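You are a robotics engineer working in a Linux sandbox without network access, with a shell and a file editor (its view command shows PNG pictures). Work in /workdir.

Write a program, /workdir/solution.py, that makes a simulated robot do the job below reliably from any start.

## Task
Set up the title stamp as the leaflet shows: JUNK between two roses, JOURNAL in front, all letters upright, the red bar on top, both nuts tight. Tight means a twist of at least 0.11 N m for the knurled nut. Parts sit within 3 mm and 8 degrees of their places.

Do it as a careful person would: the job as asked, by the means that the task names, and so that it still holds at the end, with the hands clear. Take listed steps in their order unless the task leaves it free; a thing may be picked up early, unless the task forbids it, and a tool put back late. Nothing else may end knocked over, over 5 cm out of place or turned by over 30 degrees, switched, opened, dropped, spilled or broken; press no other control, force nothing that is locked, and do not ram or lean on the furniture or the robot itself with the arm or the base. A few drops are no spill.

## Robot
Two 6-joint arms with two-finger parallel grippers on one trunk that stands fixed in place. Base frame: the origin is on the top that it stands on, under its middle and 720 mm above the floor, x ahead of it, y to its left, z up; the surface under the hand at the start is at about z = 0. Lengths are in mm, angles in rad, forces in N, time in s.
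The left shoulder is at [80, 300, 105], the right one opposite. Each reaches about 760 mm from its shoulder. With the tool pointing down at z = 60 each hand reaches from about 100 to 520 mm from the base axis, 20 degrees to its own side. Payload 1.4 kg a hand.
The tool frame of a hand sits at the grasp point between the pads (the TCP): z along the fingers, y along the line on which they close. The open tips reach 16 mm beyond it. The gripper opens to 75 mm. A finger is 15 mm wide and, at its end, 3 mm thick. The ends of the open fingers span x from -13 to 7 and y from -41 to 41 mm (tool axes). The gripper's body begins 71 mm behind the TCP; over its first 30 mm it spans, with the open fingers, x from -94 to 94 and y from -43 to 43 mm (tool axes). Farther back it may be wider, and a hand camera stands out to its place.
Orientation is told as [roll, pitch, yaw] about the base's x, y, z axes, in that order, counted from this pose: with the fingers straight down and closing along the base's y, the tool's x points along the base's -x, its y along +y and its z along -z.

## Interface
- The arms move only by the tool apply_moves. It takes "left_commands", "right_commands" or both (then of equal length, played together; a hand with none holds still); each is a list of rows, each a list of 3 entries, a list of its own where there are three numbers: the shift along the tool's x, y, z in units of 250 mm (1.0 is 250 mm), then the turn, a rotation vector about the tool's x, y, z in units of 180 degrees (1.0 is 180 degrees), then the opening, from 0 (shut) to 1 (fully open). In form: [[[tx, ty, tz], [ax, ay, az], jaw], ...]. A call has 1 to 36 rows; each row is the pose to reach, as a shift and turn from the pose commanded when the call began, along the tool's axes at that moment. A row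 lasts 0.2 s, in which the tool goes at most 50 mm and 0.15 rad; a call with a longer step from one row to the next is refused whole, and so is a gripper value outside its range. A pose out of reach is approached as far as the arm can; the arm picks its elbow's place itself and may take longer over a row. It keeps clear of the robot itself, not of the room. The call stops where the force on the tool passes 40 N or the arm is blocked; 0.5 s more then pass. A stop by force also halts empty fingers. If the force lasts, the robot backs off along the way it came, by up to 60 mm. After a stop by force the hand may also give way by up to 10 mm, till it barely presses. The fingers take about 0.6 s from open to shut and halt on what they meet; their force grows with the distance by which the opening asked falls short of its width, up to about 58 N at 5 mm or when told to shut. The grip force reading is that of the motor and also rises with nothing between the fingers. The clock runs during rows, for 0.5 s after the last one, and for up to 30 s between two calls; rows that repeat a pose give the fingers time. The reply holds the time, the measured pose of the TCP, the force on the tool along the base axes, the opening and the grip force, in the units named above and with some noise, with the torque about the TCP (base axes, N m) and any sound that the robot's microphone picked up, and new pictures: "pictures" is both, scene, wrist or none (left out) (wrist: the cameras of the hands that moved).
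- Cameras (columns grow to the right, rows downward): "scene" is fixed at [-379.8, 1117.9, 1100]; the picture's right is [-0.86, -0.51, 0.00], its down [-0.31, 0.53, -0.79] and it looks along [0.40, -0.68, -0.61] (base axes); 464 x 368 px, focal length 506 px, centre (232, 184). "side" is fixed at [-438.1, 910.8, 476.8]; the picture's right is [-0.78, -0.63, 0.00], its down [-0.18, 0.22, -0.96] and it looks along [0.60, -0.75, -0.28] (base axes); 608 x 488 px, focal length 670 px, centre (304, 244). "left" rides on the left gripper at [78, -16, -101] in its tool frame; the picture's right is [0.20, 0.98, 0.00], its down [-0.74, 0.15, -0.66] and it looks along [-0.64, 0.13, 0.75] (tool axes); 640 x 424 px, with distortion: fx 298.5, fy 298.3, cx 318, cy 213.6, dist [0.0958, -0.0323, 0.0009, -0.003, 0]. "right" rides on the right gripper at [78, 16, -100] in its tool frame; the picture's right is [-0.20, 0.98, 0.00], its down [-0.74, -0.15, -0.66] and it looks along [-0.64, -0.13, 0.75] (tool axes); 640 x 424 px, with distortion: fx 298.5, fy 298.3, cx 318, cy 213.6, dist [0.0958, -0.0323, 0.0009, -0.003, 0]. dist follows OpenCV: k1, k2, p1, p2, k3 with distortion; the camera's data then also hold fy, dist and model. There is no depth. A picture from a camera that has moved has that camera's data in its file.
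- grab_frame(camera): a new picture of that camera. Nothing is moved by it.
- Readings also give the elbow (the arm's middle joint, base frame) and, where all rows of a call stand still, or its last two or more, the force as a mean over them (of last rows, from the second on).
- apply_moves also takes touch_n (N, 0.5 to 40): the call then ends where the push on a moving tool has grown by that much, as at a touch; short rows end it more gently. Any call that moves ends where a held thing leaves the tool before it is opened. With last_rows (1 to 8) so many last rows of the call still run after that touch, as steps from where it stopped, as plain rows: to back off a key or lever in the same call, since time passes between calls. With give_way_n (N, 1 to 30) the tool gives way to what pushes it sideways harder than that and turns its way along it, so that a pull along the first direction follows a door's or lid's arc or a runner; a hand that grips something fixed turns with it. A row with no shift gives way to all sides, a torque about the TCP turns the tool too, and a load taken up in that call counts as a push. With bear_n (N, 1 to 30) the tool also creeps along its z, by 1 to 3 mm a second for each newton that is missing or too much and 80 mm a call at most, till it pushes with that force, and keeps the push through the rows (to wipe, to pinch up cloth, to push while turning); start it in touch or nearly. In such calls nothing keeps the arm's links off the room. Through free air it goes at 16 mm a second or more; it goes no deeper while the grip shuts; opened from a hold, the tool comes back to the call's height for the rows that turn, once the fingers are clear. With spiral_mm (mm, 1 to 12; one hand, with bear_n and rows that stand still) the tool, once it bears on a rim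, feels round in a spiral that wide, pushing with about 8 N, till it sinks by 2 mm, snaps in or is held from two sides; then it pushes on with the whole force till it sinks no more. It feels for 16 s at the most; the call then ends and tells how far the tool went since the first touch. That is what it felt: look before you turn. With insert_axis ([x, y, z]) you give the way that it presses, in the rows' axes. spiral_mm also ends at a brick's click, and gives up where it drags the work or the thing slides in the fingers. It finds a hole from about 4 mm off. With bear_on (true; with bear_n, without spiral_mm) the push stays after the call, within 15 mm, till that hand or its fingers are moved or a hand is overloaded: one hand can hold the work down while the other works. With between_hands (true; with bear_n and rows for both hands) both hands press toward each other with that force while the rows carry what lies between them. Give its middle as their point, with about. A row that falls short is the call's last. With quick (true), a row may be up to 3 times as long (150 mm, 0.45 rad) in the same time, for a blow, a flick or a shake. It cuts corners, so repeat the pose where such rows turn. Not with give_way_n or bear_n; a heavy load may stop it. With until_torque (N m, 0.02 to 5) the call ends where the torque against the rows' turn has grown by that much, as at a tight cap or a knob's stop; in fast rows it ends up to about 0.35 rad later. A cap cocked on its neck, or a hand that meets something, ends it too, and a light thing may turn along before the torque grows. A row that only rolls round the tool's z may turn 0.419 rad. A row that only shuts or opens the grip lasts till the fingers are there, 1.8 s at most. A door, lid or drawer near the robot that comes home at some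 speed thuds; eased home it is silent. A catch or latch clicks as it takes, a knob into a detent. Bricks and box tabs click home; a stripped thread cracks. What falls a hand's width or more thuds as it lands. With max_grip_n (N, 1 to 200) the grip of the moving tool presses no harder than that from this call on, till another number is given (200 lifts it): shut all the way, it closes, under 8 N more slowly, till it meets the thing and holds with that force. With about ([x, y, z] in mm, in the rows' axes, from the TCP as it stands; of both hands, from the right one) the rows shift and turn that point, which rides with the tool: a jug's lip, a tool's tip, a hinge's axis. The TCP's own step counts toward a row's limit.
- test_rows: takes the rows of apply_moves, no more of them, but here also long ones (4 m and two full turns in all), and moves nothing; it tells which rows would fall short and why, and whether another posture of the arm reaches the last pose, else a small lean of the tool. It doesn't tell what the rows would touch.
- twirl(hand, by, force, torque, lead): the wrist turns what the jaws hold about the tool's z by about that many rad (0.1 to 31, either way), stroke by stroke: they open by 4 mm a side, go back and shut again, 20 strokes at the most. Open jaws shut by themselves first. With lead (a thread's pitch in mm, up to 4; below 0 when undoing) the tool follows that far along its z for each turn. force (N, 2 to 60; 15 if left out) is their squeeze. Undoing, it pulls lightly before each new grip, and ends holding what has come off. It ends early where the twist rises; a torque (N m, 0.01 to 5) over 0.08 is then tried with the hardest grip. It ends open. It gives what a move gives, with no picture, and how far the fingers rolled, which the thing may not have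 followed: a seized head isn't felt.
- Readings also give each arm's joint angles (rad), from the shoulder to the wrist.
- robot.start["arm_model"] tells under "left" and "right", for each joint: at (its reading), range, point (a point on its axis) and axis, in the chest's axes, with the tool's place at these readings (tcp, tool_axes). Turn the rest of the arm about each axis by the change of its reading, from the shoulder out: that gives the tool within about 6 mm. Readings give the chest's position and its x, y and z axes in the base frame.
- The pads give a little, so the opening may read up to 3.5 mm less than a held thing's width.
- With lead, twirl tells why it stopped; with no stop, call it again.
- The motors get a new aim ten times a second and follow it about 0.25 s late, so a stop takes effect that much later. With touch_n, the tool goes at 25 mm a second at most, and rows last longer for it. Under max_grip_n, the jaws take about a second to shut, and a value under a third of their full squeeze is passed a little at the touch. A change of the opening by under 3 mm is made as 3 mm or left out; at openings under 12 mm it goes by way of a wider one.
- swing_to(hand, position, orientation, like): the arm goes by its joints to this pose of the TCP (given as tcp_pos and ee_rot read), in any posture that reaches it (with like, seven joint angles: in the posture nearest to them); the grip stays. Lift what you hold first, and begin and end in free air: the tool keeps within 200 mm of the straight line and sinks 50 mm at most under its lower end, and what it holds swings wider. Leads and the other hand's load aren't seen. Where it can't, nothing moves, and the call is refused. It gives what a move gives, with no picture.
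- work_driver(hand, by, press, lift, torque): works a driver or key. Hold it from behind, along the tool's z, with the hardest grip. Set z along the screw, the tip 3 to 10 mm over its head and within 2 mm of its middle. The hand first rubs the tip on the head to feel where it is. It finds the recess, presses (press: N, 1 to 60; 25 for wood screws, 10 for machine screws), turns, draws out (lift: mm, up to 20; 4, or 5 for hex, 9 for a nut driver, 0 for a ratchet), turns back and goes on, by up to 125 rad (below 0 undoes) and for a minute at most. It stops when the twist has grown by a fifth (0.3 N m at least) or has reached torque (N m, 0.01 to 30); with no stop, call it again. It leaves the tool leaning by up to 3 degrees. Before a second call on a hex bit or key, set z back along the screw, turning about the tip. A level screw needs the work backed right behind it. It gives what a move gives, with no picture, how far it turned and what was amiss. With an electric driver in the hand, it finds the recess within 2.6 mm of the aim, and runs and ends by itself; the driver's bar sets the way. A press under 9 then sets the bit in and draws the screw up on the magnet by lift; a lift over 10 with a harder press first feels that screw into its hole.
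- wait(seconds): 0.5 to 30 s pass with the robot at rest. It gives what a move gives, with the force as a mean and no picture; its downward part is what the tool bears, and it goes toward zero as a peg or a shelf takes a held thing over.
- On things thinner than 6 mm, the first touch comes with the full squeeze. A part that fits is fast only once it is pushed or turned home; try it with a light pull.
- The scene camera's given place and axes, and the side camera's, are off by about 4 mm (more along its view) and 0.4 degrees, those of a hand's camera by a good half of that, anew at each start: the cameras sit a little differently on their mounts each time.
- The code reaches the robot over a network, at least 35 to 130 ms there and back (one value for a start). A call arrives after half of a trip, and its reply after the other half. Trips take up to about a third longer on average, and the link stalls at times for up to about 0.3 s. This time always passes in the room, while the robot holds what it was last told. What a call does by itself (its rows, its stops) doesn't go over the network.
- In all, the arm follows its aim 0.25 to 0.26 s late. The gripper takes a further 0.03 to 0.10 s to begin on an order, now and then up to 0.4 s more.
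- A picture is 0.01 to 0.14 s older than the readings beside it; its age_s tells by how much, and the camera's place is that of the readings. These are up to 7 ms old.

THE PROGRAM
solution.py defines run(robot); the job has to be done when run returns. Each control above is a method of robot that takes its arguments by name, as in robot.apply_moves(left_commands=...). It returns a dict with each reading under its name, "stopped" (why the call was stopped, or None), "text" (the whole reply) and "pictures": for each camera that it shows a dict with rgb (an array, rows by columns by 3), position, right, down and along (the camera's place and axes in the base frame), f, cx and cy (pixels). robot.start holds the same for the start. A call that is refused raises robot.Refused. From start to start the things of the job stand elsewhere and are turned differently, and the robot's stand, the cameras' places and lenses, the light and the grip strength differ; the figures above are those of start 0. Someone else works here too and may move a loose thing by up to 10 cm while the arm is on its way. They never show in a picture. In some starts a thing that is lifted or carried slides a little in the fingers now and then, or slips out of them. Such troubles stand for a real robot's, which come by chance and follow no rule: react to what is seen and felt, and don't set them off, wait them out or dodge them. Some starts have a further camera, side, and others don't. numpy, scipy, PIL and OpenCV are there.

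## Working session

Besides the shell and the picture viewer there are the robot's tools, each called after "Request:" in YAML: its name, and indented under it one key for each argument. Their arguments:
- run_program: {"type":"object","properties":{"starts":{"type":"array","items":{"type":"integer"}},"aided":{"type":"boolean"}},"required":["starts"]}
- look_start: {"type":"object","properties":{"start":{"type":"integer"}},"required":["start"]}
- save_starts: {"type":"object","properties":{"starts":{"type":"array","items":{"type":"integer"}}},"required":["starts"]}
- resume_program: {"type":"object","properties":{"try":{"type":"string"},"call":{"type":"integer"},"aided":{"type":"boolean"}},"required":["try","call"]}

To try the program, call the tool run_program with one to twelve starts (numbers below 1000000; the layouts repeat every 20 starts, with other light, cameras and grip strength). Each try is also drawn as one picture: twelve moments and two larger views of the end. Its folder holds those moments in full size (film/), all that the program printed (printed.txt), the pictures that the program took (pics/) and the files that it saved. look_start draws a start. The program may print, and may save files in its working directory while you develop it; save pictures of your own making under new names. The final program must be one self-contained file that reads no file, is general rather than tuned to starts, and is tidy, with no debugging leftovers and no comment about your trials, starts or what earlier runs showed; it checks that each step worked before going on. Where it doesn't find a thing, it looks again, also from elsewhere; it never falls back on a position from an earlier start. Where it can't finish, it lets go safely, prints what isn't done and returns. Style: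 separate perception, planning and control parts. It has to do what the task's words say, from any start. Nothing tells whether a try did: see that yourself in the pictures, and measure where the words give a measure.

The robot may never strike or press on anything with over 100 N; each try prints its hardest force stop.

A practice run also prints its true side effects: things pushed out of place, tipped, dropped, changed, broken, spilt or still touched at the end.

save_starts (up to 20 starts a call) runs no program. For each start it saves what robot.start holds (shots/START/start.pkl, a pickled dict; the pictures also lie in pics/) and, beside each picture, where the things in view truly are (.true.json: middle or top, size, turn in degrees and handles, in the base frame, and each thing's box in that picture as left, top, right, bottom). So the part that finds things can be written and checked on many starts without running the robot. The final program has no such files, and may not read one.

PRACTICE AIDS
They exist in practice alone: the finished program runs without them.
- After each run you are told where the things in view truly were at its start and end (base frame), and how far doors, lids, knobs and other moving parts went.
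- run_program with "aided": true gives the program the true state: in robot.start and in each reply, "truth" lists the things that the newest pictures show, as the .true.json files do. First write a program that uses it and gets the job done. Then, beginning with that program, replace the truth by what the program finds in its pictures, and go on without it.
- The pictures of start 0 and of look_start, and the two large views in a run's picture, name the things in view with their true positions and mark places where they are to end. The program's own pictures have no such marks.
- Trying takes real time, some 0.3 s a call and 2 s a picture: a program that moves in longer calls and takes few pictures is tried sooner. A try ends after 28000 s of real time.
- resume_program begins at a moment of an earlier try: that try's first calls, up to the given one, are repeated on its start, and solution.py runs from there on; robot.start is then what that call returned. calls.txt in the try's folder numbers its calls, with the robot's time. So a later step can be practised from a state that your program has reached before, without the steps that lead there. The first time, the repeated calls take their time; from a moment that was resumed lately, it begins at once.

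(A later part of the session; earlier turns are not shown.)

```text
truly, at the start (base frame, mm): rose stamp middle [310.0, 325.0, 27.0], turned -90.0 degrees; letter j stamp middle [271.0, 345.0, 27.0], turned -48.0 degrees; letter u stamp middle [250.0, -265.0, 27.0], turned 0.0 degrees; letter n stamp middle [250.0, 225.0, 27.0], turned 0.0 degrees; letter k stamp middle [310.0, -265.0, 27.0], turned -90.0 degrees; rose stamp middle [250.0, -165.0, 27.0], turned -180.0 degrees; letter j stamp middle [250.0, -215.0, 27.0], turned -90.0 degrees; letter o stamp middle [250.0, 275.0, 27.0], turned -90.0 degrees; letter u stamp middle [310.0, 175.0, 27.0], turned -180.0 degrees; letter r stamp middle [310.0, -115.0, 27.0], turned -90.0 degrees; letter n stamp middle [310.0, 275.0, 27.0], turned 0.0 degrees; letter a stamp middle [250.0, 175.0, 27.0], turned -90.0 degrees; letter l stamp middle [310.0, -165.0, 27.0], turned -90.0 degrees; pressure bar middle [386.0, 58.0, 31.0], turned -95.0 degrees; knurled nut middle [380.0, 186.0, 12.0], turned -90.0 degrees; knurled nut middle [366.0, -118.0, 12.0], turned 110.0 degrees
truly, at the end (base frame, mm): rose stamp middle [310.0, 325.0, 27.0], turned -90.0 degrees; letter j stamp middle [271.0, 345.0, 27.0], turned -48.0 degrees; letter u stamp middle [250.0, -265.0, 27.0], turned 0.0 degrees; letter n stamp middle [250.0, 225.0, 27.0], turned 0.0 degrees; letter k stamp middle [310.0, -265.0, 27.0], turned -90.0 degrees; rose stamp middle [250.0, -165.0, 27.0], turned -180.0 degrees; letter j stamp middle [250.0, -215.0, 27.0], turned -90.0 degrees; letter o stamp middle [250.0, 275.0, 27.0], turned -90.0 degrees; letter u stamp middle [310.0, 175.0, 27.0], turned -180.0 degrees; letter r stamp middle [310.0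, -115.0, 27.0], turned -90.0 degrees; letter n stamp middle [310.0, 275.0, 27.0], turned 0.0 degrees; letter a stamp middle [250.0, 175.0, 27.0], turned -90.0 degrees; letter l stamp middle [310.0, -165.0, 27.0], turned -90.0 degrees; pressure bar middle [386.0, 58.0, 31.0], turned -95.0 degrees; knurled nut middle [380.0, 186.0, 12.0], turned -90.0 degrees; knurled nut middle [366.0, -118.0, 12.0], turned 110.0 degrees
look t=2.0 left cmd [240. 230. 140.] [ 0.     0.    -0.785] -> err [0.1 1.1 1.3] [-0.005  0.002  0.009] F [1.8, -1.0, 1.4] w 75.1 stop None []
look t=4.0 right cmd [ 240. -230.  140.] [0.    0.    0.785] -> err [0.5 3.4 1.2] [ 0.003 -0.003 -0.001] F [1.2, 1.9, 0.6] w 75.1 stop None []
holder t=6.0 left cmd [275.  30. 120.] [ 0.     0.    -0.898] -> err [-2.6 -2.  -0.5] [-0.003  0.004 -0.003] F [-3.0, 3.0, -1.4] w 0.0 stop None []
rack t=8.2 left cmd [305. 250. 110.] [-0.  0.  0.] -> err [-1.   2.3  0.2] [ 0.005  0.005 -0.006] F [-0.9, -0.4, -1.1] w 0.0 stop None []
rack2 t=11.3 left cmd [280. 270. 110.] [ 0.     0.    -1.571] -> err [ 0.7 -0.6  0.8] [-0.002 -0.005  0.007] F [1.7, 0.6, 1.5] w 0.0 stop None []
rack3 t=12.7 left cmd [280. 180. 110.] [ 0.     0.    -1.571] -> err [ 0.6 -0.1  0.5] [-0.005  0.002 -0.005] F [-2.0, 1.1, -0.8] w 0.0 stop None []
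bar t=15.5 left cmd [365.7 183.6 115. ] [ 0.     0.    -0.182] -> err [-0.1  1.   0.2] [-0.003 -0.003 -0.008] F [-3.6, 1.3, -1.0] w 0.0 stop None []
bar t=17.1 left cmd [348.5  52.7 115. ] [ 0.     0.    -0.354] -> err [-2.7 -1.9 -0.6] [-0.003  0.001 -0.007] F [-2.1, 2.0, -2.4] w 0.0 stop None []
park t=19.3 left cmd [240. 300. 140.] [-0.  0. -0.] -> err [ 1.7 -1.2  0.5] [ 0.005 -0.002  0.   ] F [1.7, 0.6, 1.7] w 0.0 stop None []
holder t=21.4 right cmd [262.  10. 120.] [0.    0.    0.993] -> err [ 0.2  1.2 -0.5] [ 0.006 -0.    -0.   ] F [1.7, 1.3, -0.3] w 0.0 stop None []
rack t=23.8 right cmd [ 305. -190.  110.] [0. 0. 0.] -> err [-0.7  0.6 -0.1] [-0.005  0.005  0.005] F [2.8, 0.9, 0.3] w 0.0 stop None []
rack2 t=27.0 right cmd [ 280. -210.  110.] [0.    0.    1.571] -> err [ 0.4  0.9 -0.4] [ 0.     0.    -0.007] F [1.2, 1.3, 0.1] w 0.0 stop None []
rack3 t=28.4 right cmd [ 280. -120.  110.] [0.    0.    1.571] -> err [-0.5  1.9 -0.3] [ 0.005 -0.002  0.004] F [-1.2, -0.5, -1.7] w 0.0 stop None []
bar t=31.1 right cmd [ 366.3 -125.   115. ] [0.   0.   0.26] -> err [ 0.4 -0.8 -0.2] [ 0.005 -0.008  0.002] F [-2.7, -1.3, -1.1] w 0.0 stop None []
bar t=32.5 right cmd [322.4 -25.1 115. ] [0.    0.    0.404] -> err [1.7 0.2 1.2] [ 0.009 -0.007  0.004] F [-1.8, -1.6, -1.8] w 0.0 stop None []
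park t=34.9 right cmd [ 240. -300.  140.] [0. 0. 0.] -> err [ 0.5  1.  -0.2] [-0.003 -0.008 -0.006] F [0.8, -1.3, 0.5] w 0.0 stop None []

start 9: the program ran to its end; ended at 36 s after 16 calls; force stops 0; side effects: none; picture: runs/005_start9/film.png
truly, at the start (base frame, mm): rose stamp middle [310.0, 275.0, 27.0], turned -90.0 degrees; letter j stamp middle [250.0, 275.0, 27.0], turned -90.0 degrees; letter u stamp middle [250.0, -315.0, 27.0], turned 0.0 degrees; letter n stamp middle [250.0, 175.0, 27.0], turned 0.0 degrees; letter k stamp middle [310.0, -315.0, 27.0], turned -90.0 degrees; rose stamp middle [250.0, -215.0, 27.0], turned -180.0 degrees; letter j stamp middle [250.0, -265.0, 27.0], turned -90.0 degrees; letter o stamp middle [250.0, 225.0, 27.0], turned -90.0 degrees; letter u stamp middle [310.0, 125.0, 27.0], turned -180.0 degrees; letter r stamp middle [310.0, -165.0, 27.0], turned -90.0 degrees; letter n stamp middle [310.0, 225.0, 27.0], turned 0.0 degrees; letter a stamp middle [250.0, 125.0, 27.0], turned -90.0 degrees; letter l stamp middle [310.0, -215.0, 27.0], turned -90.0 degrees; pressure bar middle [397.0, -125.0, 28.0], turned -76.0 degrees; knurled nut middle [380.0, 136.0, 12.0], turned -90.0 degrees; knurled nut middle [380.0, -176.0, 12.0], turned -90.0 degrees
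truly, at the end (base frame, mm): rose stamp middle [310.0, 275.0, 27.0], turned -90.0 degrees; letter j stamp middle [250.0, 275.0, 27.0], turned -90.0 degrees; letter u stamp middle [250.0, -315.0, 27.0], turned 0.0 degrees; letter n stamp middle [250.0, 175.0, 27.0], turned 0.0 degrees; letter k stamp middle [310.0, -315.0, 27.0], turned -90.0 degrees; rose stamp middle [250.0, -215.0, 27.0], turned -180.0 degrees; letter j stamp middle [250.0, -265.0, 27.0], turned -90.0 degrees; letter o stamp middle [250.0, 225.0, 27.0], turned -90.0 degrees; letter u stamp middle [310.0, 125.0, 27.0], turned -180.0 degrees; letter r stamp middle [310.0, -165.0, 27.0], turned -90.0 degrees; letter n stamp middle [310.0, 225.0, 27.0], turned 0.0 degrees; letter a stamp middle [250.0, 125.0, 27.0], turned -90.0 degrees; letter l stamp middle [310.0, -215.0, 27.0], turned -90.0 degrees; pressure bar middle [397.0, -125.0, 28.0], turned -76.0 degrees; knurled nut middle [380.0, 136.0, 12.0], turned -90.0 degrees; knurled nut middle [380.0, -176.0, 12.0], turned -90.0 degrees
look t=2.0 left cmd [240. 230. 140.] [ 0.     0.    -0.785] -> err [ 0.6 -2.7 -0.4] [-0.004 -0.001  0.005] F [2.1, 0.4, 1.4] w 75.0 stop None []
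look t=4.0 right cmd [ 240. -230.  140.] [0.    0.    0.785] -> err [-0.7 -0.8 -0.6] [ 0.005  0.005 -0.001] F [1.8, 1.0, 0.1] w 75.0 stop None []
holder t=6.1 left cmd [266.3  -7.1 120. ] [ 0.     0.    -0.979] -> err [-1.9 -1.6  0.6] [-0.007  0.001 -0.004] F [-1.5, 3.1, -1.3] w 0.0 stop None []
rack t=8.3 left cmd [305. 200. 110.] [0. 0. 0.] -> err [-1.3  0.1  0.5] [ 0.004  0.005 -0.01 ] F [1.4, -0.9, 1.0] w 0.0 stop None []
rack2 t=11.6 left cmd [280. 220. 110.] [ 0.     0.    -1.571] -> err [ 0.9 -0.4 -0.9] [0.002 0.007 0.007] F [1.5, -1.9, 0.9] w 0.0 stop None []
rack3 t=13.0 left cmd [280. 130. 110.] [ 0.     0.    -1.571] -> err [-0.3 -0.3 -1.5] [-0.003  0.004 -0.005] F [-0.4, 0.2, -0.9] w 0.0 stop None []
bar t=15.9 left cmd [366.2 134.7 115. ] [ 0.     0.    -0.247] -> err [-0.4 -0.3 -1.1] [-0.005 -0.008 -0.006] F [-3.4, 1.4, -0.4] w 0.0 stop None []
bar t=17.3 left cmd [326.6  29.2 115. ] [ 0.     0.    -0.397] -> err [ 0.5 -0.6 -0.9] [-0.005 -0.002 -0.003] F [-1.6, 2.6, -0.9] w 0.0 stop None []
park t=19.8 left cmd [240. 300. 140.] [0. 0. 0.] -> err [ 0.7 -0.4 -1.1] [0.005 0.    0.007] F [1.5, 0.1, 1.7] w 0.0 stop None []
holder t=21.8 right cmd [275. -20. 120.] [0.    0.    0.916] -> err [-2.1 -0.2  0.2] [ 0.008 -0.004  0.002] F [-1.8, -2.5, -1.3] w 0.0 stop None []
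rack t=24.0 right cmd [ 305. -240.  110.] [ 0.  0. -0.] -> err [-0.7 -1.7 -1.6] [-0.002  0.002  0.007] F [2.2, -0.3, 1.2] w 0.0 stop None []
rack2 t=27.2 right cmd [ 280. -260.  110.] [0.    0.    1.571] -> err [ 0.9 -0.1  0. ] [ 0.002 -0.002 -0.009] F [2.6, 1.0, 0.4] w 0.0 stop None []
rack3 t=28.7 right cmd [ 280. -170.  110.] [0.    0.    1.571] -> err [-0.6  1.1 -0.6] [0.005 0.002 0.   ] F [-0.9, -0.6, -0.1] w 0.0 stop None []
bar t=31.7 right cmd [ 365.8 -173.8  115. ] [0.    0.    0.196] -> err [ 0.4  0.2 -0.2] [ 0.    -0.002  0.008] F [-3.0, -0.9, -1.0] w 0.0 stop None []
bar t=33.4 right cmd [344.  -47.5 115. ] [0.    0.    0.363] -> err [-0.4 -0.4 -0.1] [ 0.01  -0.006  0.006] F [-3.2, -2.4, -1.3] w 0.0 stop None []
park t=35.6 right cmd [ 240. -300.  140.] [ 0.  0. -0.] -> err [-0.2 -0.8  0.5] [-0.005 -0.002 -0.002] F [1.9, -0.1, 1.3] w 0.0 stop None []

start 12: the program ran to its end; ended at 37 s after 16 calls; force stops 0; side effects: none; picture: runs/005_start12/film.png
truly, at the start (base frame, mm): rose stamp middle [260.0, 325.0, 27.0], turned -90.0 degrees; letter j stamp middle [200.0, 325.0, 27.0], turned -90.0 degrees; letter u stamp middle [180.0, -285.0, 27.0], turned -53.0 degrees; letter n stamp middle [200.0, 225.0, 27.0], turned 0.0 degrees; letter k stamp middle [260.0, -265.0, 27.0], turned -90.0 degrees; rose stamp middle [200.0, -165.0, 27.0], turned -180.0 degrees; letter j stamp middle [200.0, -215.0, 27.0], turned -90.0 degrees; letter o stamp middle [200.0, 275.0, 27.0], turned -90.0 degrees; letter u stamp middle [260.0, 175.0, 27.0], turned -180.0 degrees; letter r stamp middle [260.0, -115.0, 27.0], turned -90.0 degrees; letter n stamp middle [260.0, 275.0, 27.0], turned 0.0 degrees; letter a stamp middle [200.0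, 175.0, 27.0], turned -90.0 degrees; letter l stamp middle [260.0, -165.0, 27.0], turned -90.0 degrees; pressure bar middle [335.0, 30.0, 31.0], turned -90.0 degrees; knurled nut middle [330.0, 186.0, 12.0], turned -90.0 degrees; knurled nut middle [330.0, -126.0, 12.0], turned -90.0 degrees
truly, at the end (base frame, mm): rose stamp middle [260.0, 325.0, 27.0], turned -90.0 degrees; letter j stamp middle [200.0, 325.0, 27.0], turned -90.0 degrees; letter u stamp middle [180.0, -285.0, 27.0], turned -53.0 degrees; letter n stamp middle [200.0, 225.0, 27.0], turned 0.0 degrees; letter k stamp middle [260.0, -265.0, 27.0], turned -90.0 degrees; rose stamp middle [200.0, -165.0, 27.0], turned -180.0 degrees; letter j stamp middle [200.0, -215.0, 27.0], turned -90.0 degrees; letter o stamp middle [200.0, 275.0, 27.0], turned -90.0 degrees; letter u stamp middle [260.0, 175.0, 27.0], turned -180.0 degrees; letter r stamp middle [260.0, -115.0, 27.0], turned -90.0 degrees; letter n stamp middle [260.0, 275.0, 27.0], turned 0.0 degrees; letter l stamp middle [260.0, -165.0, 27.0], turned -90.0 degrees; pressure bar middle [335.0, 30.0, 31.0], turned -90.0 degrees; knurled nut middle [330.0, 186.0, 12.0], turned -90.0 degrees; knurled nut middle [330.0, -126.0, 12.0], turned -90.0 degrees; letter e stamp middle [260.0, 225.0, 27.0], turned -90.0 degrees
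look t=2.0 left cmd [240. 230. 140.] [ 0.     0.    -0.785] -> err [0.6 1.  0.2] [-0.006 -0.001 -0.001] F [2.4, -0.2, 1.5] w 74.9 stop None []
look t=4.0 right cmd [ 240. -230.  140.] [0.    0.    0.785] -> err [3.  0.2 1.4] [ 0.004  0.001 -0.001] F [2.1, 0.7, 0.4] w 74.9 stop None []
holder t=6.1 left cmd [225.  30. 120.] [ 0.     0.    -1.022] -> err [1.  0.9 1. ] [-0.005  0.002 -0.004] F [-1.6, 2.5, -1.0] w 0.0 stop None []
rack t=8.5 left cmd [255. 250. 110.] [ 0.  0. -0.] -> err [0.4 0.7 0.7] [ 0.003  0.004 -0.002] F [-0.6, 0.3, -0.4] w 0.0 stop None []
rack2 t=11.7 left cmd [230. 270. 110.] [ 0.     0.    -1.571] -> err [0.7 0.3 0.5] [0.002 0.    0.007] F [-0.6, -0.3, -0.3] w 0.0 stop None []
rack3 t=13.2 left cmd [230. 180. 110.] [ 0.     0.    -1.571] -> err [-1.1  0.5  0.7] [-0.003  0.005 -0.002] F [1.5, -2.4, 0.9] w 0.0 stop None []
bar t=16.0 left cmd [315.9 184.1 115. ] [ 0.     0.    -0.213] -> err [1.  0.1 1. ] [-0.     0.    -0.005] F [-2.8, 0.0, -0.9] w 0.0 stop None []
bar t=17.6 left cmd [318.   37.1 115. ] [ 0.     0.    -0.397] -> err [-0.8 -2.3 -2. ] [-0.007 -0.002 -0.003] F [-2.5, 2.6, 0.0] w 0.0 stop None []
park t=19.9 left cmd [240. 300. 140.] [0. 0. 0.] -> err [-0.2  0.4 -0.7] [ 0.003 -0.004  0.   ] F [2.2, -0.4, 1.7] w 0.0 stop None []
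holder t=22.1 right cmd [225.  30. 120.] [0.    0.    1.107] -> err [-0.1  1.4  0.4] [-0.     0.004  0.001] F [0.8, 3.0, 1.8] w 0.0 stop None []
rack t=24.6 right cmd [ 255. -190.  110.] [ 0.  0. -0.] -> err [-1.1  1.1 -0.7] [-0.004  0.003  0.   ] F [2.5, 0.4, 1.6] w 0.0 stop None []
rack2 t=27.8 right cmd [ 230. -210.  110.] [0.    0.    1.571] -> err [-0.1  0.3 -0.6] [-0.    -0.002 -0.011] F [0.5, -0.5, 0.3] w 0.0 stop None []
rack3 t=29.4 right cmd [ 230. -120.  110.] [0.    0.    1.571] -> err [-3.  -3.3 -0.1] [-0.005  0.005 -0.002] F [-0.7, -1.1, -1.5] w 0.0 stop None []
bar t=32.2 right cmd [ 316.7 -125.6  115. ] [0.    0.    0.298] -> err [-0.3  2.  -0.3] [ 0.001 -0.002  0.006] F [1.7, 1.8, 1.2] w 0.0 stop None []
bar t=33.9 right cmd [297.9  -3.7 115. ] [0.    0.    0.447] -> err [ 1.  -1.5  2.2] [ 0.005 -0.003  0.005] F [-2.5, -2.1, -0.9] w 0.0 stop None []
park t=36.5 right cmd [ 240. -300.  140.] [ 0.  0. -0.] -> err [ 3.9 -4.  -0.7] [-0.005 -0.002 -0.007] F [0.9, 1.2, -0.7] w 0.0 stop None []

start 13: the program ran to its end; ended at 35 s after 16 calls; force stops 0; side effects: none; picture: runs/005_start13/film.png
truly, at the start (base frame, mm): rose stamp middle [310.0, 225.0, 27.0], turned -90.0 degrees; letter j stamp middle [250.0, 225.0, 27.0], turned -90.0 degrees; letter u stamp middle [250.0, -365.0, 27.0], turned 0.0 degrees; letter n stamp middle [250.0, 125.0, 27.0], turned 0.0 degrees; letter k stamp middle [310.0, -365.0, 27.0], turned -90.0 degrees; rose stamp middle [250.0, -265.0, 27.0], turned -180.0 degrees; letter j stamp middle [250.0, -315.0, 27.0], turned -90.0 degrees; letter o stamp middle [250.0, 175.0, 27.0], turned -90.0 degrees; letter u stamp middle [310.0, 75.0, 27.0], turned -180.0 degrees; letter r stamp middle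 [310.0, -215.0, 27.0], turned -90.0 degrees; letter n stamp middle [310.0, 175.0, 27.0], turned 0.0 degrees; letter a stamp middle [250.0, 75.0, 27.0], turned -90.0 degrees; letter l stamp middle [310.0, -265.0, 27.0], turned -90.0 degrees; pressure bar middle [362.0, -116.0, 29.0], turned 90.0 degrees; knurled nut middle [380.0, 86.0, 12.0], turned -90.0 degrees; knurled nut middle [380.0, -226.0, 12.0], turned -90.0 degrees
truly, at the end (base frame, mm): rose stamp middle [310.0, 225.0, 27.0], turned -90.0 degrees; letter j stamp middle [250.0, 225.0, 27.0], turned -90.0 degrees; letter u stamp middle [250.0, -365.0, 27.0], turned 0.0 degrees; letter n stamp middle [250.0, 125.0, 27.0], turned 0.0 degrees; letter k stamp middle [310.0, -365.0, 27.0], turned -90.0 degrees; rose stamp middle [250.0, -265.0, 27.0], turned -180.0 degrees; letter j stamp middle [250.0, -315.0, 27.0], turned -90.0 degrees; letter o stamp middle [250.0, 175.0, 27.0], turned -90.0 degrees; letter u stamp middle [310.0, 75.0, 27.0], turned -180.0 degrees; letter r stamp middle [310.0, -215.0, 27.0], turned -90.0 degrees; letter n stamp middle [310.0, 175.0, 27.0], turned 0.0 degrees; letter a stamp middle [250.0, 75.0, 27.0], turned -90.0 degrees; letter l stamp middle [310.0, -265.0, 27.0], turned -90.0 degrees; pressure bar middle [362.0, -116.0, 29.0], turned 90.0 degrees; knurled nut middle [380.0, 86.0, 12.0], turned -90.0 degrees; knurled nut middle [380.0, -226.0, 12.0], turned -90.0 degrees
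look t=2.0 left cmd [240. 230. 140.] [ 0.     0.    -0.785] -> err [-0.4 -0.1  0.6] [-0.004  0.001  0.008] F [1.4, -1.4, 1.7] w 74.9 stop None []
look t=4.0 right cmd [ 240. -230.  140.] [0.    0.    0.785] -> err [ 1.  -0.1  0. ] [ 0.002 -0.001 -0.003] F [2.3, 1.2, 1.2] w 74.9 stop None []
holder t=6.2 left cmd [245.9 -19.9 120. ] [ 0.     0.    -1.044] -> err [-0.6  0.   2. ] [-0.004 -0.    -0.001] F [-2.5, 5.3, -0.2] w 0.0 stop None []
rack t=8.6 left cmd [305. 150. 110.] [ 0.  0. -0.] -> err [-0.1  0.8  0.1] [ 0.002  0.002 -0.005] F [-1.4, 0.9, -1.8] w 0.0 stop None []
rack2 t=11.8 left cmd [280. 170. 110.] [ 0.     0.    -1.571] -> err [-0.1  0.7  0. ] [0.004 0.002 0.007] F [1.2, -1.9, 0.2] w 0.0 stop None []
rack3 t=13.2 left cmd [280.  80. 110.] [ 0.     0.    -1.571] -> err [ 1.3 -0.5  0.8] [-0.005 -0.005 -0.003] F [-2.4, 2.3, -0.9] w 0.0 stop None []
bar t=16.0 left cmd [366.8  85.7 115. ] [ 0.     0.    -0.305] -> err [-0.3 -0.  -0.1] [-0.001 -0.002 -0.006] F [1.9, -1.7, 0.9] w 0.0 stop None []
bar t=17.4 left cmd [306.3  10.7 115. ] [ 0.     0.    -0.433] -> err [1.1 0.4 1.2] [-0.002  0.001 -0.005] F [-3.7, 2.2, -1.5] w 0.0 stop None []
park t=19.8 left cmd [240. 300. 140.] [0. 0. 0.] -> err [ 1.8  0.9 -0.5] [0.005 0.    0.003] F [-1.6, -0.2, -1.0] w 0.0 stop None []
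holder t=21.6 right cmd [275. -70. 120.] [0.    0.    0.819] -> err [-1.1  0.7  0.9] [ 0.006 -0.003  0.001] F [-2.7, -2.2, -2.4] w 0.0 stop None []
rack t=23.8 right cmd [ 305. -290.  110.] [ 0.  0. -0.] -> err [-2.1 -0.5  1.1] [-0.003  0.002 -0.004] F [0.7, 0.7, -0.3] w 0.0 stop None []
rack2 t=27.0 right cmd [ 280. -310.  110.] [0.    0.    1.571] -> err [0.5 0.5 0.5] [-0.    -0.007 -0.002] F [1.3, 0.4, 0.2] w 0.0 stop None []
rack3 t=28.4 right cmd [ 280. -220.  110.] [0.    0.    1.571] -> err [-2.3 -1.  -1. ] [0.002 0.002 0.007] F [-0.7, -0.7, -0.7] w 0.0 stop None []
bar t=31.4 right cmd [ 365.3 -222.5  115. ] [0.    0.    0.124] -> err [ 0.9 -0.1  0.1] [ 0.001 -0.005  0.004] F [-2.5, -0.7, -1.5] w 0.0 stop None []
bar t=33.0 right cmd [366.9 -75.9 115. ] [0.    0.    0.315] -> err [1.1 0.5 0.1] [ 0.005 -0.002  0.005] F [-4.2, -3.2, -1.4] w 0.0 stop None []
park t=35.2 right cmd [ 240. -300.  140.] [ 0.  0. -0.] -> err [ 2.2 -0.1 -0.6] [-0.004 -0.009 -0.007] F [1.8, 0.4, 1.7] w 0.0 stop None []

start 14: the program ran to its end; ended at 35 s after 16 calls; force stops 0; side effects: none; picture: runs/005_start14/film.png
truly, at the start (base frame, mm): rose stamp middle [260.0, 325.0, 27.0], turned -90.0 degrees; letter j stamp middle [200.0, 325.0, 27.0], turned -90.0 degrees; letter u stamp middle [200.0, -265.0, 27.0], turned 0.0 degrees; letter n stamp middle [200.0, 225.0, 27.0], turned 0.0 degrees; letter k stamp middle [260.0, -265.0, 27.0], turned -90.0 degrees; rose stamp middle [200.0, -165.0, 27.0], turned -180.0 degrees; letter j stamp middle [200.0, -215.0, 27.0], turned -90.0 degrees; letter o stamp middle [200.0, 275.0, 27.0], turned -90.0 degrees; letter u stamp middle [260.0, 175.0, 27.0], turned -180.0 degrees; letter r stamp middle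 [260.0, -115.0, 27.0], turned -90.0 degrees; letter n stamp middle [260.0, 275.0, 27.0], turned 0.0 degrees; letter a stamp middle [200.0, 175.0, 27.0], turned -90.0 degrees; letter l stamp middle [260.0, -165.0, 27.0], turned -90.0 degrees; pressure bar middle [359.0, 33.0, 29.0], turned -98.0 degrees; knurled nut middle [330.0, 186.0, 12.0], turned -90.0 degrees; knurled nut middle [331.0, -107.0, 12.0], turned -19.0 degrees
truly, at the end (base frame, mm): rose stamp middle [260.0, 325.0, 27.0], turned -90.0 degrees; letter j stamp middle [200.0, 325.0, 27.0], turned -90.0 degrees; letter u stamp middle [200.0, -265.0, 27.0], turned 0.0 degrees; letter n stamp middle [200.0, 225.0, 27.0], turned 0.0 degrees; letter k stamp middle [260.0, -265.0, 27.0], turned -90.0 degrees; rose stamp middle [200.0, -165.0, 27.0], turned -180.0 degrees; letter j stamp middle [200.0, -215.0, 27.0], turned -90.0 degrees; letter o stamp middle [200.0, 275.0, 27.0], turned -90.0 degrees; letter u stamp middle [260.0, 175.0, 27.0], turned -180.0 degrees; letter r stamp middle [260.0, -115.0, 27.0], turned -90.0 degrees; letter n stamp middle [260.0, 275.0, 27.0], turned 0.0 degrees; letter a stamp middle [200.0, 175.0, 27.0], turned -90.0 degrees; letter l stamp middle [260.0, -165.0, 27.0], turned -90.0 degrees; pressure bar middle [359.0, 33.0, 29.0], turned -98.0 degrees; knurled nut middle [330.0, 186.0, 12.0], turned -90.0 degrees; knurled nut middle [331.0, -107.0, 12.0], turned -19.0 degrees
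look t=2.0 left cmd [240. 230. 140.] [ 0.     0.    -0.785] -> err [ 0.2 -1.1  0.5] [-0.003  0.003  0.001] F [-1.5, 0.5, -1.5] w 75.0 stop None []
look t=3.9 right cmd [ 240. -230.  140.] [0.    0.    0.785] -> err [ 1.8  1.3 -0.2] [ 0.005 -0.005 -0.001] F [2.3, 1.2, 1.2] w 75.0 stop None []
holder t=5.9 left cmd [225.  30. 120.] [ 0.     0.    -1.022] -> err [0.8 0.5 1.7] [-0.008 -0.001 -0.004] F [-1.3, 1.8, -0.5] w 0.0 stop None []
rack t=8.3 left cmd [255. 250. 110.] [ 0.  0. -0.] -> err [1.1 0.9 1.1] [0.003 0.002 0.003] F [1.9, -0.7, 1.4] w 0.0 stop None []
rack2 t=11.4 left cmd [230. 270. 110.] [ 0.     0.    -1.571] -> err [1.  0.1 0.7] [-0.002 -0.002  0.005] F [1.2, -0.6, 1.4] w 0.0 stop None []
rack3 t=12.8 left cmd [230. 180. 110.] [ 0.     0.    -1.571] -> err [-1.7  0.5 -0.4] [-0.002  0.003 -0.005] F [-1.0, 1.1, -0.9] w 0.0 stop None []
bar t=15.6 left cmd [315.9 184.1 115. ] [ 0.     0.    -0.213] -> err [ 1.  -0.3  0.8] [-0.    -0.002 -0.009] F [-2.5, 0.0, -1.4] w 0.0 stop None []
bar t=17.2 left cmd [318.   37.1 115. ] [ 0.     0.    -0.397] -> err [ 0.8 -0.6  1.4] [-0.004  0.002 -0.005] F [2.4, -2.5, 1.3] w 0.0 stop None []
park t=19.4 left cmd [240. 300. 140.] [0. 0. 0.] -> err [ 1.8 -0.3 -0.9] [ 0.002 -0.003  0.004] F [0.8, 0.4, 0.3] w 0.0 stop None []
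holder t=21.5 right cmd [225.  30. 120.] [0.    0.    1.107] -> err [-0.2  1.1  1. ] [ 0.005 -0.     0.003] F [-1.8, -3.0, -1.1] w 0.0 stop None []
rack t=23.9 right cmd [ 255. -190.  110.] [-0.  0.  0.] -> err [-0.1  0.3  0.5] [-0.003 -0.     0.005] F [1.1, 1.5, 0.6] w 0.0 stop None []
rack2 t=27.1 right cmd [ 230. -210.  110.] [0.    0.    1.571] -> err [ 0.3  1.2 -0.5] [ 0.004 -0.002 -0.007] F [0.6, 0.9, 1.0] w 0.0 stop None []
rack3 t=28.4 right cmd [ 230. -120.  110.] [0.    0.    1.571] -> err [-1.9 -1.3 -1. ] [0.002 0.005 0.002] F [-0.9, -0.9, -0.6] w 0.0 stop None []
bar t=31.2 right cmd [ 316.7 -125.6  115. ] [0.    0.    0.298] -> err [ 0.3 -1.7 -0.1] [ 0.006 -0.005  0.011] F [-2.1, -1.1, 0.3] w 0.0 stop None []
bar t=32.8 right cmd [297.9  -3.7 115. ] [0.    0.    0.447] -> err [-1.  -0.3  1.2] [0.005 0.002 0.005] F [-3.7, -3.7, -1.9] w 0.0 stop None []
park t=35.2 right cmd [ 240. -300.  140.] [-0.  0. -0.] -> err [ 1.7 -2.4  1. ] [-0.005 -0.003 -0.002] F [2.1, 0.1, 1.2] w 0.0 stop None []

start 16: the program ran to its end; ended at 34 s after 16 calls; force stops 0; side effects: none; picture: runs/005_start16/film.png
truly, at the start (base frame, mm): rose stamp middle [310.0, 275.0, 27.0], turned -90.0 degrees; letter j stamp middle [250.0, 275.0, 27.0], turned -90.0 degrees; letter u stamp middle [250.0, -315.0, 27.0], turned 0.0 degrees; letter n stamp middle [250.0, 175.0, 27.0], turned 0.0 degrees; letter k stamp middle [310.0, -315.0, 27.0], turned -90.0 degrees; rose stamp middle [250.0, -215.0, 27.0], turned -180.0 degrees; letter j stamp middle [250.0, -265.0, 27.0], turned -90.0 degrees; letter o stamp middle [250.0, 225.0, 27.0], turned -90.0 degrees; letter u stamp middle [310.0, 125.0, 27.0], turned -180.0 degrees; letter r stamp middle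 [310.0, -165.0, 27.0], turned -90.0 degrees; letter n stamp middle [310.0, 225.0, 27.0], turned 0.0 degrees; letter a stamp middle [250.0, 125.0, 27.0], turned -90.0 degrees; letter l stamp middle [310.0, -215.0, 27.0], turned -90.0 degrees; pressure bar middle [363.0, -6.0, 29.0], turned -83.0 degrees; knurled nut middle [380.0, 136.0, 12.0], turned -90.0 degrees; knurled nut middle [362.0, -156.0, 12.0], turned -104.0 degrees
truly, at the end (base frame, mm): rose stamp middle [310.0, 275.0, 27.0], turned -90.0 degrees; letter j stamp middle [250.0, 275.0, 27.0], turned -90.0 degrees; letter u stamp middle [250.0, -315.0, 27.0], turned 0.0 degrees; letter k stamp middle [310.0, -315.0, 27.0], turned -90.0 degrees; rose stamp middle [250.0, -215.0, 27.0], turned -180.0 degrees; letter j stamp middle [250.0, -265.0, 27.0], turned -90.0 degrees; letter o stamp middle [250.0, 225.0, 27.0], turned -90.0 degrees; letter u stamp middle [310.0, 125.0, 27.0], turned -180.0 degrees; letter r stamp middle [310.0, -165.0, 27.0], turned -90.0 degrees; letter n stamp middle [310.0, 225.0, 27.0], turned 0.0 degrees; letter l stamp middle [310.0, -215.0, 27.0], turned -90.0 degrees; pressure bar middle [363.0, -6.0, 29.0], turned -83.0 degrees; knurled nut middle [380.0, 136.0, 12.0], turned -90.0 degrees; knurled nut middle [362.0, -156.0, 12.0], turned -104.0 degrees; letter m stamp middle [310.0, -265.0, 27.0], turned -180.0 degrees; letter s stamp middle [250.0, -165.0, 27.0], turned -90.0 degrees
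look t=2.0 left cmd [240. 230. 140.] [ 0.     0.    -0.785] -> err [ 1.4 -0.7 -0.2] [-0.008 -0.005  0.005] F [1.2, -1.4, 0.5] w 74.9 stop None []
look t=3.9 right cmd [ 240. -230.  140.] [0.    0.    0.785] -> err [1.2 0.  0.6] [ 0.006  0.001 -0.008] F [1.6, 1.8, 1.2] w 74.9 stop None []
holder t=5.9 left cmd [266.3  -7.1 120. ] [ 0.     0.    -0.979] -> err [-0.4  1.3 -1.1] [-0.003 -0.002  0.   ] F [1.4, -3.9, 0.8] w 0.0 stop None []
rack t=8.0 left cmd [305. 200. 110.] [ 0.  0. -0.] -> err [-0.1  0.3 -0.5] [ 0.003  0.005 -0.005] F [1.6, -1.0, 0.3] w 0.0 stop None []
rack2 t=11.2 left cmd [280. 220. 110.] [ 0.     0.    -1.571] -> err [ 0.6 -0.6 -0.3] [ 0.    -0.004  0.006] F [1.3, -0.5, -0.4] w 0.0 stop None []
rack3 t=12.6 left cmd [280. 130. 110.] [ 0.     0.    -1.571] -> err [-0.6  0.4 -0.1] [-0.004  0.    -0.005] F [-1.9, 1.8, -0.8] w 0.0 stop None []
bar t=15.3 left cmd [366.2 134.7 115. ] [ 0.     0.    -0.247] -> err [0.  0.6 0.2] [ 0.003 -0.001 -0.004] F [-4.1, 2.8, -2.3] w 0.0 stop None []
bar t=16.7 left cmd [326.6  29.2 115. ] [ 0.     0.    -0.397] -> err [-0.8  1.   1.4] [-0.004 -0.002 -0.005] F [-3.4, 2.3, -2.2] w 0.0 stop None []
park t=19.0 left cmd [240. 300. 140.] [0. 0. 0.] -> err [ 0.6  0.6 -0.8] [ 0.005 -0.002  0.002] F [1.5, -0.1, 1.2] w 0.0 stop None []
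holder t=21.0 right cmd [275. -20. 120.] [0.    0.    0.916] -> err [ 0.6 -0.3 -0.4] [ 0.01  -0.001  0.004] F [-2.6, -4.2, -1.9] w 0.0 stop None []
rack t=23.1 right cmd [ 305. -240.  110.] [ 0.  0. -0.] -> err [-0.7 -0.3  0.6] [-0.005  0.004  0.005] F [1.9, 0.5, 1.2] w 0.0 stop None []
rack2 t=26.3 right cmd [ 280. -260.  110.] [0.    0.    1.571] -> err [0.3 0.3 0.5] [ 0.     0.002 -0.007] F [1.7, 0.7, 0.6] w 0.0 stop None []
rack3 t=27.7 right cmd [ 280. -170.  110.] [0.    0.    1.571] -> err [-1.8  0.1 -0.4] [0.004 0.005 0.005] F [-2.5, -2.6, -0.2] w 0.0 stop None []
bar t=30.4 right cmd [ 365.8 -173.8  115. ] [0.    0.    0.196] -> err [-0.5  0.2  0.4] [ 0.001 -0.005  0.008] F [-2.2, -1.4, -2.0] w 0.0 stop None []
bar t=32.0 right cmd [344.  -47.5 115. ] [0.    0.    0.363] -> err [-0.2  1.   0.9] [ 0.004 -0.004  0.003] F [-3.4, -3.7, -1.8] w 0.0 stop None []
park t=34.1 right cmd [ 240. -300.  140.] [ 0.  0. -0.] -> err [ 1.5 -1.2 -0.7] [-0.005 -0.007 -0.007] F [0.7, 0.1, 0.7] w 0.0 stop None []

start 18: the program ran to its end; ended at 34 s after 16 calls; force stops 0; side effects: none; picture: runs/005_start18/film.png
truly, at the start (base frame, mm): rose stamp middle [310.0, 275.0, 27.0], turned -90.0 degrees; letter j stamp middle [250.0, 275.0, 27.0], turned -90.0 degrees; letter u stamp middle [250.0, -315.0, 27.0], turned 0.0 degrees; letter n stamp middle [250.0, 175.0, 27.0], turned 0.0 degrees; letter k stamp middle [310.0, -315.0, 27.0], turned -90.0 degrees; rose stamp middle [250.0, -215.0, 27.0], turned -180.0 degrees; letter j stamp middle [250.0, -265.0, 27.0], turned -90.0 degrees; letter o stamp middle [250.0, 225.0, 27.0], turned -90.0 degrees; letter u stamp middle [310.0, 125.0, 27.0], turned -180.0 degrees; letter r stamp middle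 [310.0, -165.0, 27.0], turned -90.0 degrees; letter n stamp middle [310.0, 225.0, 27.0], turned 0.0 degrees; letter a stamp middle [250.0, 125.0, 27.0], turned -90.0 degrees; letter l stamp middle [310.0, -215.0, 27.0], turned -90.0 degrees; pressure bar middle [403.0, -37.0, 29.0], turned 62.0 degrees; knurled nut middle [390.0, 146.0, 12.0], turned -28.0 degrees; knurled nut middle [380.0, -176.0, 12.0], turned -90.0 degrees
truly, at the end (base frame, mm): rose stamp middle [310.0, 275.0, 27.0], turned -90.0 degrees; letter j stamp middle [250.0, 275.0, 27.0], turned -90.0 degrees; letter u stamp middle [250.0, -315.0, 27.0], turned 0.0 degrees; letter k stamp middle [310.0, -315.0, 27.0], turned -90.0 degrees; rose stamp middle [250.0, -215.0, 27.0], turned -180.0 degrees; letter j stamp middle [250.0, -265.0, 27.0], turned -90.0 degrees; letter o stamp middle [250.0, 225.0, 27.0], turned -90.0 degrees; letter u stamp middle [310.0, 125.0, 27.0], turned -180.0 degrees; letter r stamp middle [310.0, -165.0, 27.0], turned -90.0 degrees; letter n stamp middle [310.0, 225.0, 27.0], turned 0.0 degrees; letter l stamp middle [310.0, -215.0, 27.0], turned -90.0 degrees; pressure bar middle [403.0, -37.0, 29.0], turned 62.0 degrees; knurled nut middle [390.0, 146.0, 12.0], turned -28.0 degrees; knurled nut middle [380.0, -176.0, 12.0], turned -90.0 degrees; letter m stamp middle [310.0, -265.0, 27.0], turned -180.0 degrees; letter s stamp middle [250.0, -165.0, 27.0], turned -90.0 degrees
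look t=2.0 left cmd [240. 230. 140.] [ 0.     0.    -0.785] -> err [ 1.4 -1.6  0.5] [-0.002 -0.005 -0.001] F [0.9, -0.8, 0.8] w 75.0 stop None []
look t=3.9 right cmd [ 240. -230.  140.] [0.    0.    0.785] -> err [0.5 0.5 1.1] [ 0.003  0.003 -0.003] F [1.0, 0.8, 0.0] w 75.0 stop None []
holder t=5.9 left cmd [266.3  -7.1 120. ] [ 0.     0.    -0.979] -> err [ 0.1 -1.1  0.9] [-0.009 -0.004 -0.004] F [-2.6, 3.2, -2.1] w 0.0 stop None []
rack t=8.1 left cmd [305. 200. 110.] [-0.  0.  0.] -> err [-0.5  0.5  0.2] [ 0.002  0.003 -0.003] F [3.0, -1.3, 1.0] w 0.0 stop None []
rack2 t=11.2 left cmd [280. 220. 110.] [ 0.     0.    -1.571] -> err [ 1.1 -0.2 -0.3] [-0.002 -0.003  0.011] F [2.3, -1.0, -0.5] w 0.0 stop None []
rack3 t=12.6 left cmd [280. 130. 110.] [ 0.     0.    -1.571] -> err [ 0.3  0.  -0.7] [-0.005  0.    -0.   ] F [-0.7, 2.0, 0.0] w 0.0 stop None []
bar t=15.3 left cmd [366.2 134.7 115. ] [ 0.     0.    -0.247] -> err [0.9 0.3 0.7] [-0.001 -0.002 -0.008] F [-2.7, 2.0, -0.7] w 0.0 stop None []
bar t=16.7 left cmd [326.6  29.2 115. ] [ 0.     0.    -0.397] -> err [ 1.6 -0.3  2.1] [-0.006 -0.002 -0.004] F [-1.6, 2.0, -1.1] w 0.0 stop None []
park t=19.1 left cmd [240. 300. 140.] [-0.  0.  0.] -> err [-0.6  0.2 -2.1] [ 0.004 -0.005  0.004] F [1.6, 0.6, 0.6] w 0.0 stop None []
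holder t=21.0 right cmd [275. -20. 120.] [0.    0.    0.916] -> err [0.4 0.2 1.4] [ 0.005 -0.     0.007] F [-1.7, -2.9, -2.0] w 0.0 stop None []
rack t=23.2 right cmd [ 305. -240.  110.] [ 0.  0. -0.] -> err [-0.6 -0.9  0.5] [-0.002  0.004  0.005] F [0.4, -0.4, 0.1] w 0.0 stop None []
rack2 t=26.4 right cmd [ 280. -260.  110.] [0.    0.    1.571] -> err [ 0.9  0.3 -0.7] [ 0.002 -0.002 -0.005] F [1.5, 0.5, -0.2] w 0.0 stop None []
rack3 t=27.7 right cmd [ 280. -170.  110.] [0.    0.    1.571] -> err [-0.5  1.6 -0.2] [0.003 0.003 0.005] F [-1.8, -2.5, -1.2] w 0.0 stop None []
bar t=30.5 right cmd [ 365.8 -173.8  115. ] [0.    0.    0.196] -> err [ 0.1 -0.6  0.8] [ 0.004 -0.006  0.011] F [-2.6, -1.4, -1.2] w 0.0 stop None []
bar t=32.0 right cmd [344.  -47.5 115. ] [0.    0.    0.363] -> err [-0.9  0.1  0.5] [ 0.004 -0.     0.002] F [0.9, -0.1, 0.4] w 0.0 stop None []
park t=34.2 right cmd [ 240. -300.  140.] [ 0.  0. -0.] -> err [ 1.2  2.  -0.5] [-0.    -0.002 -0.005] F [2.2, 0.5, 1.5] w 0.0 stop None []
```

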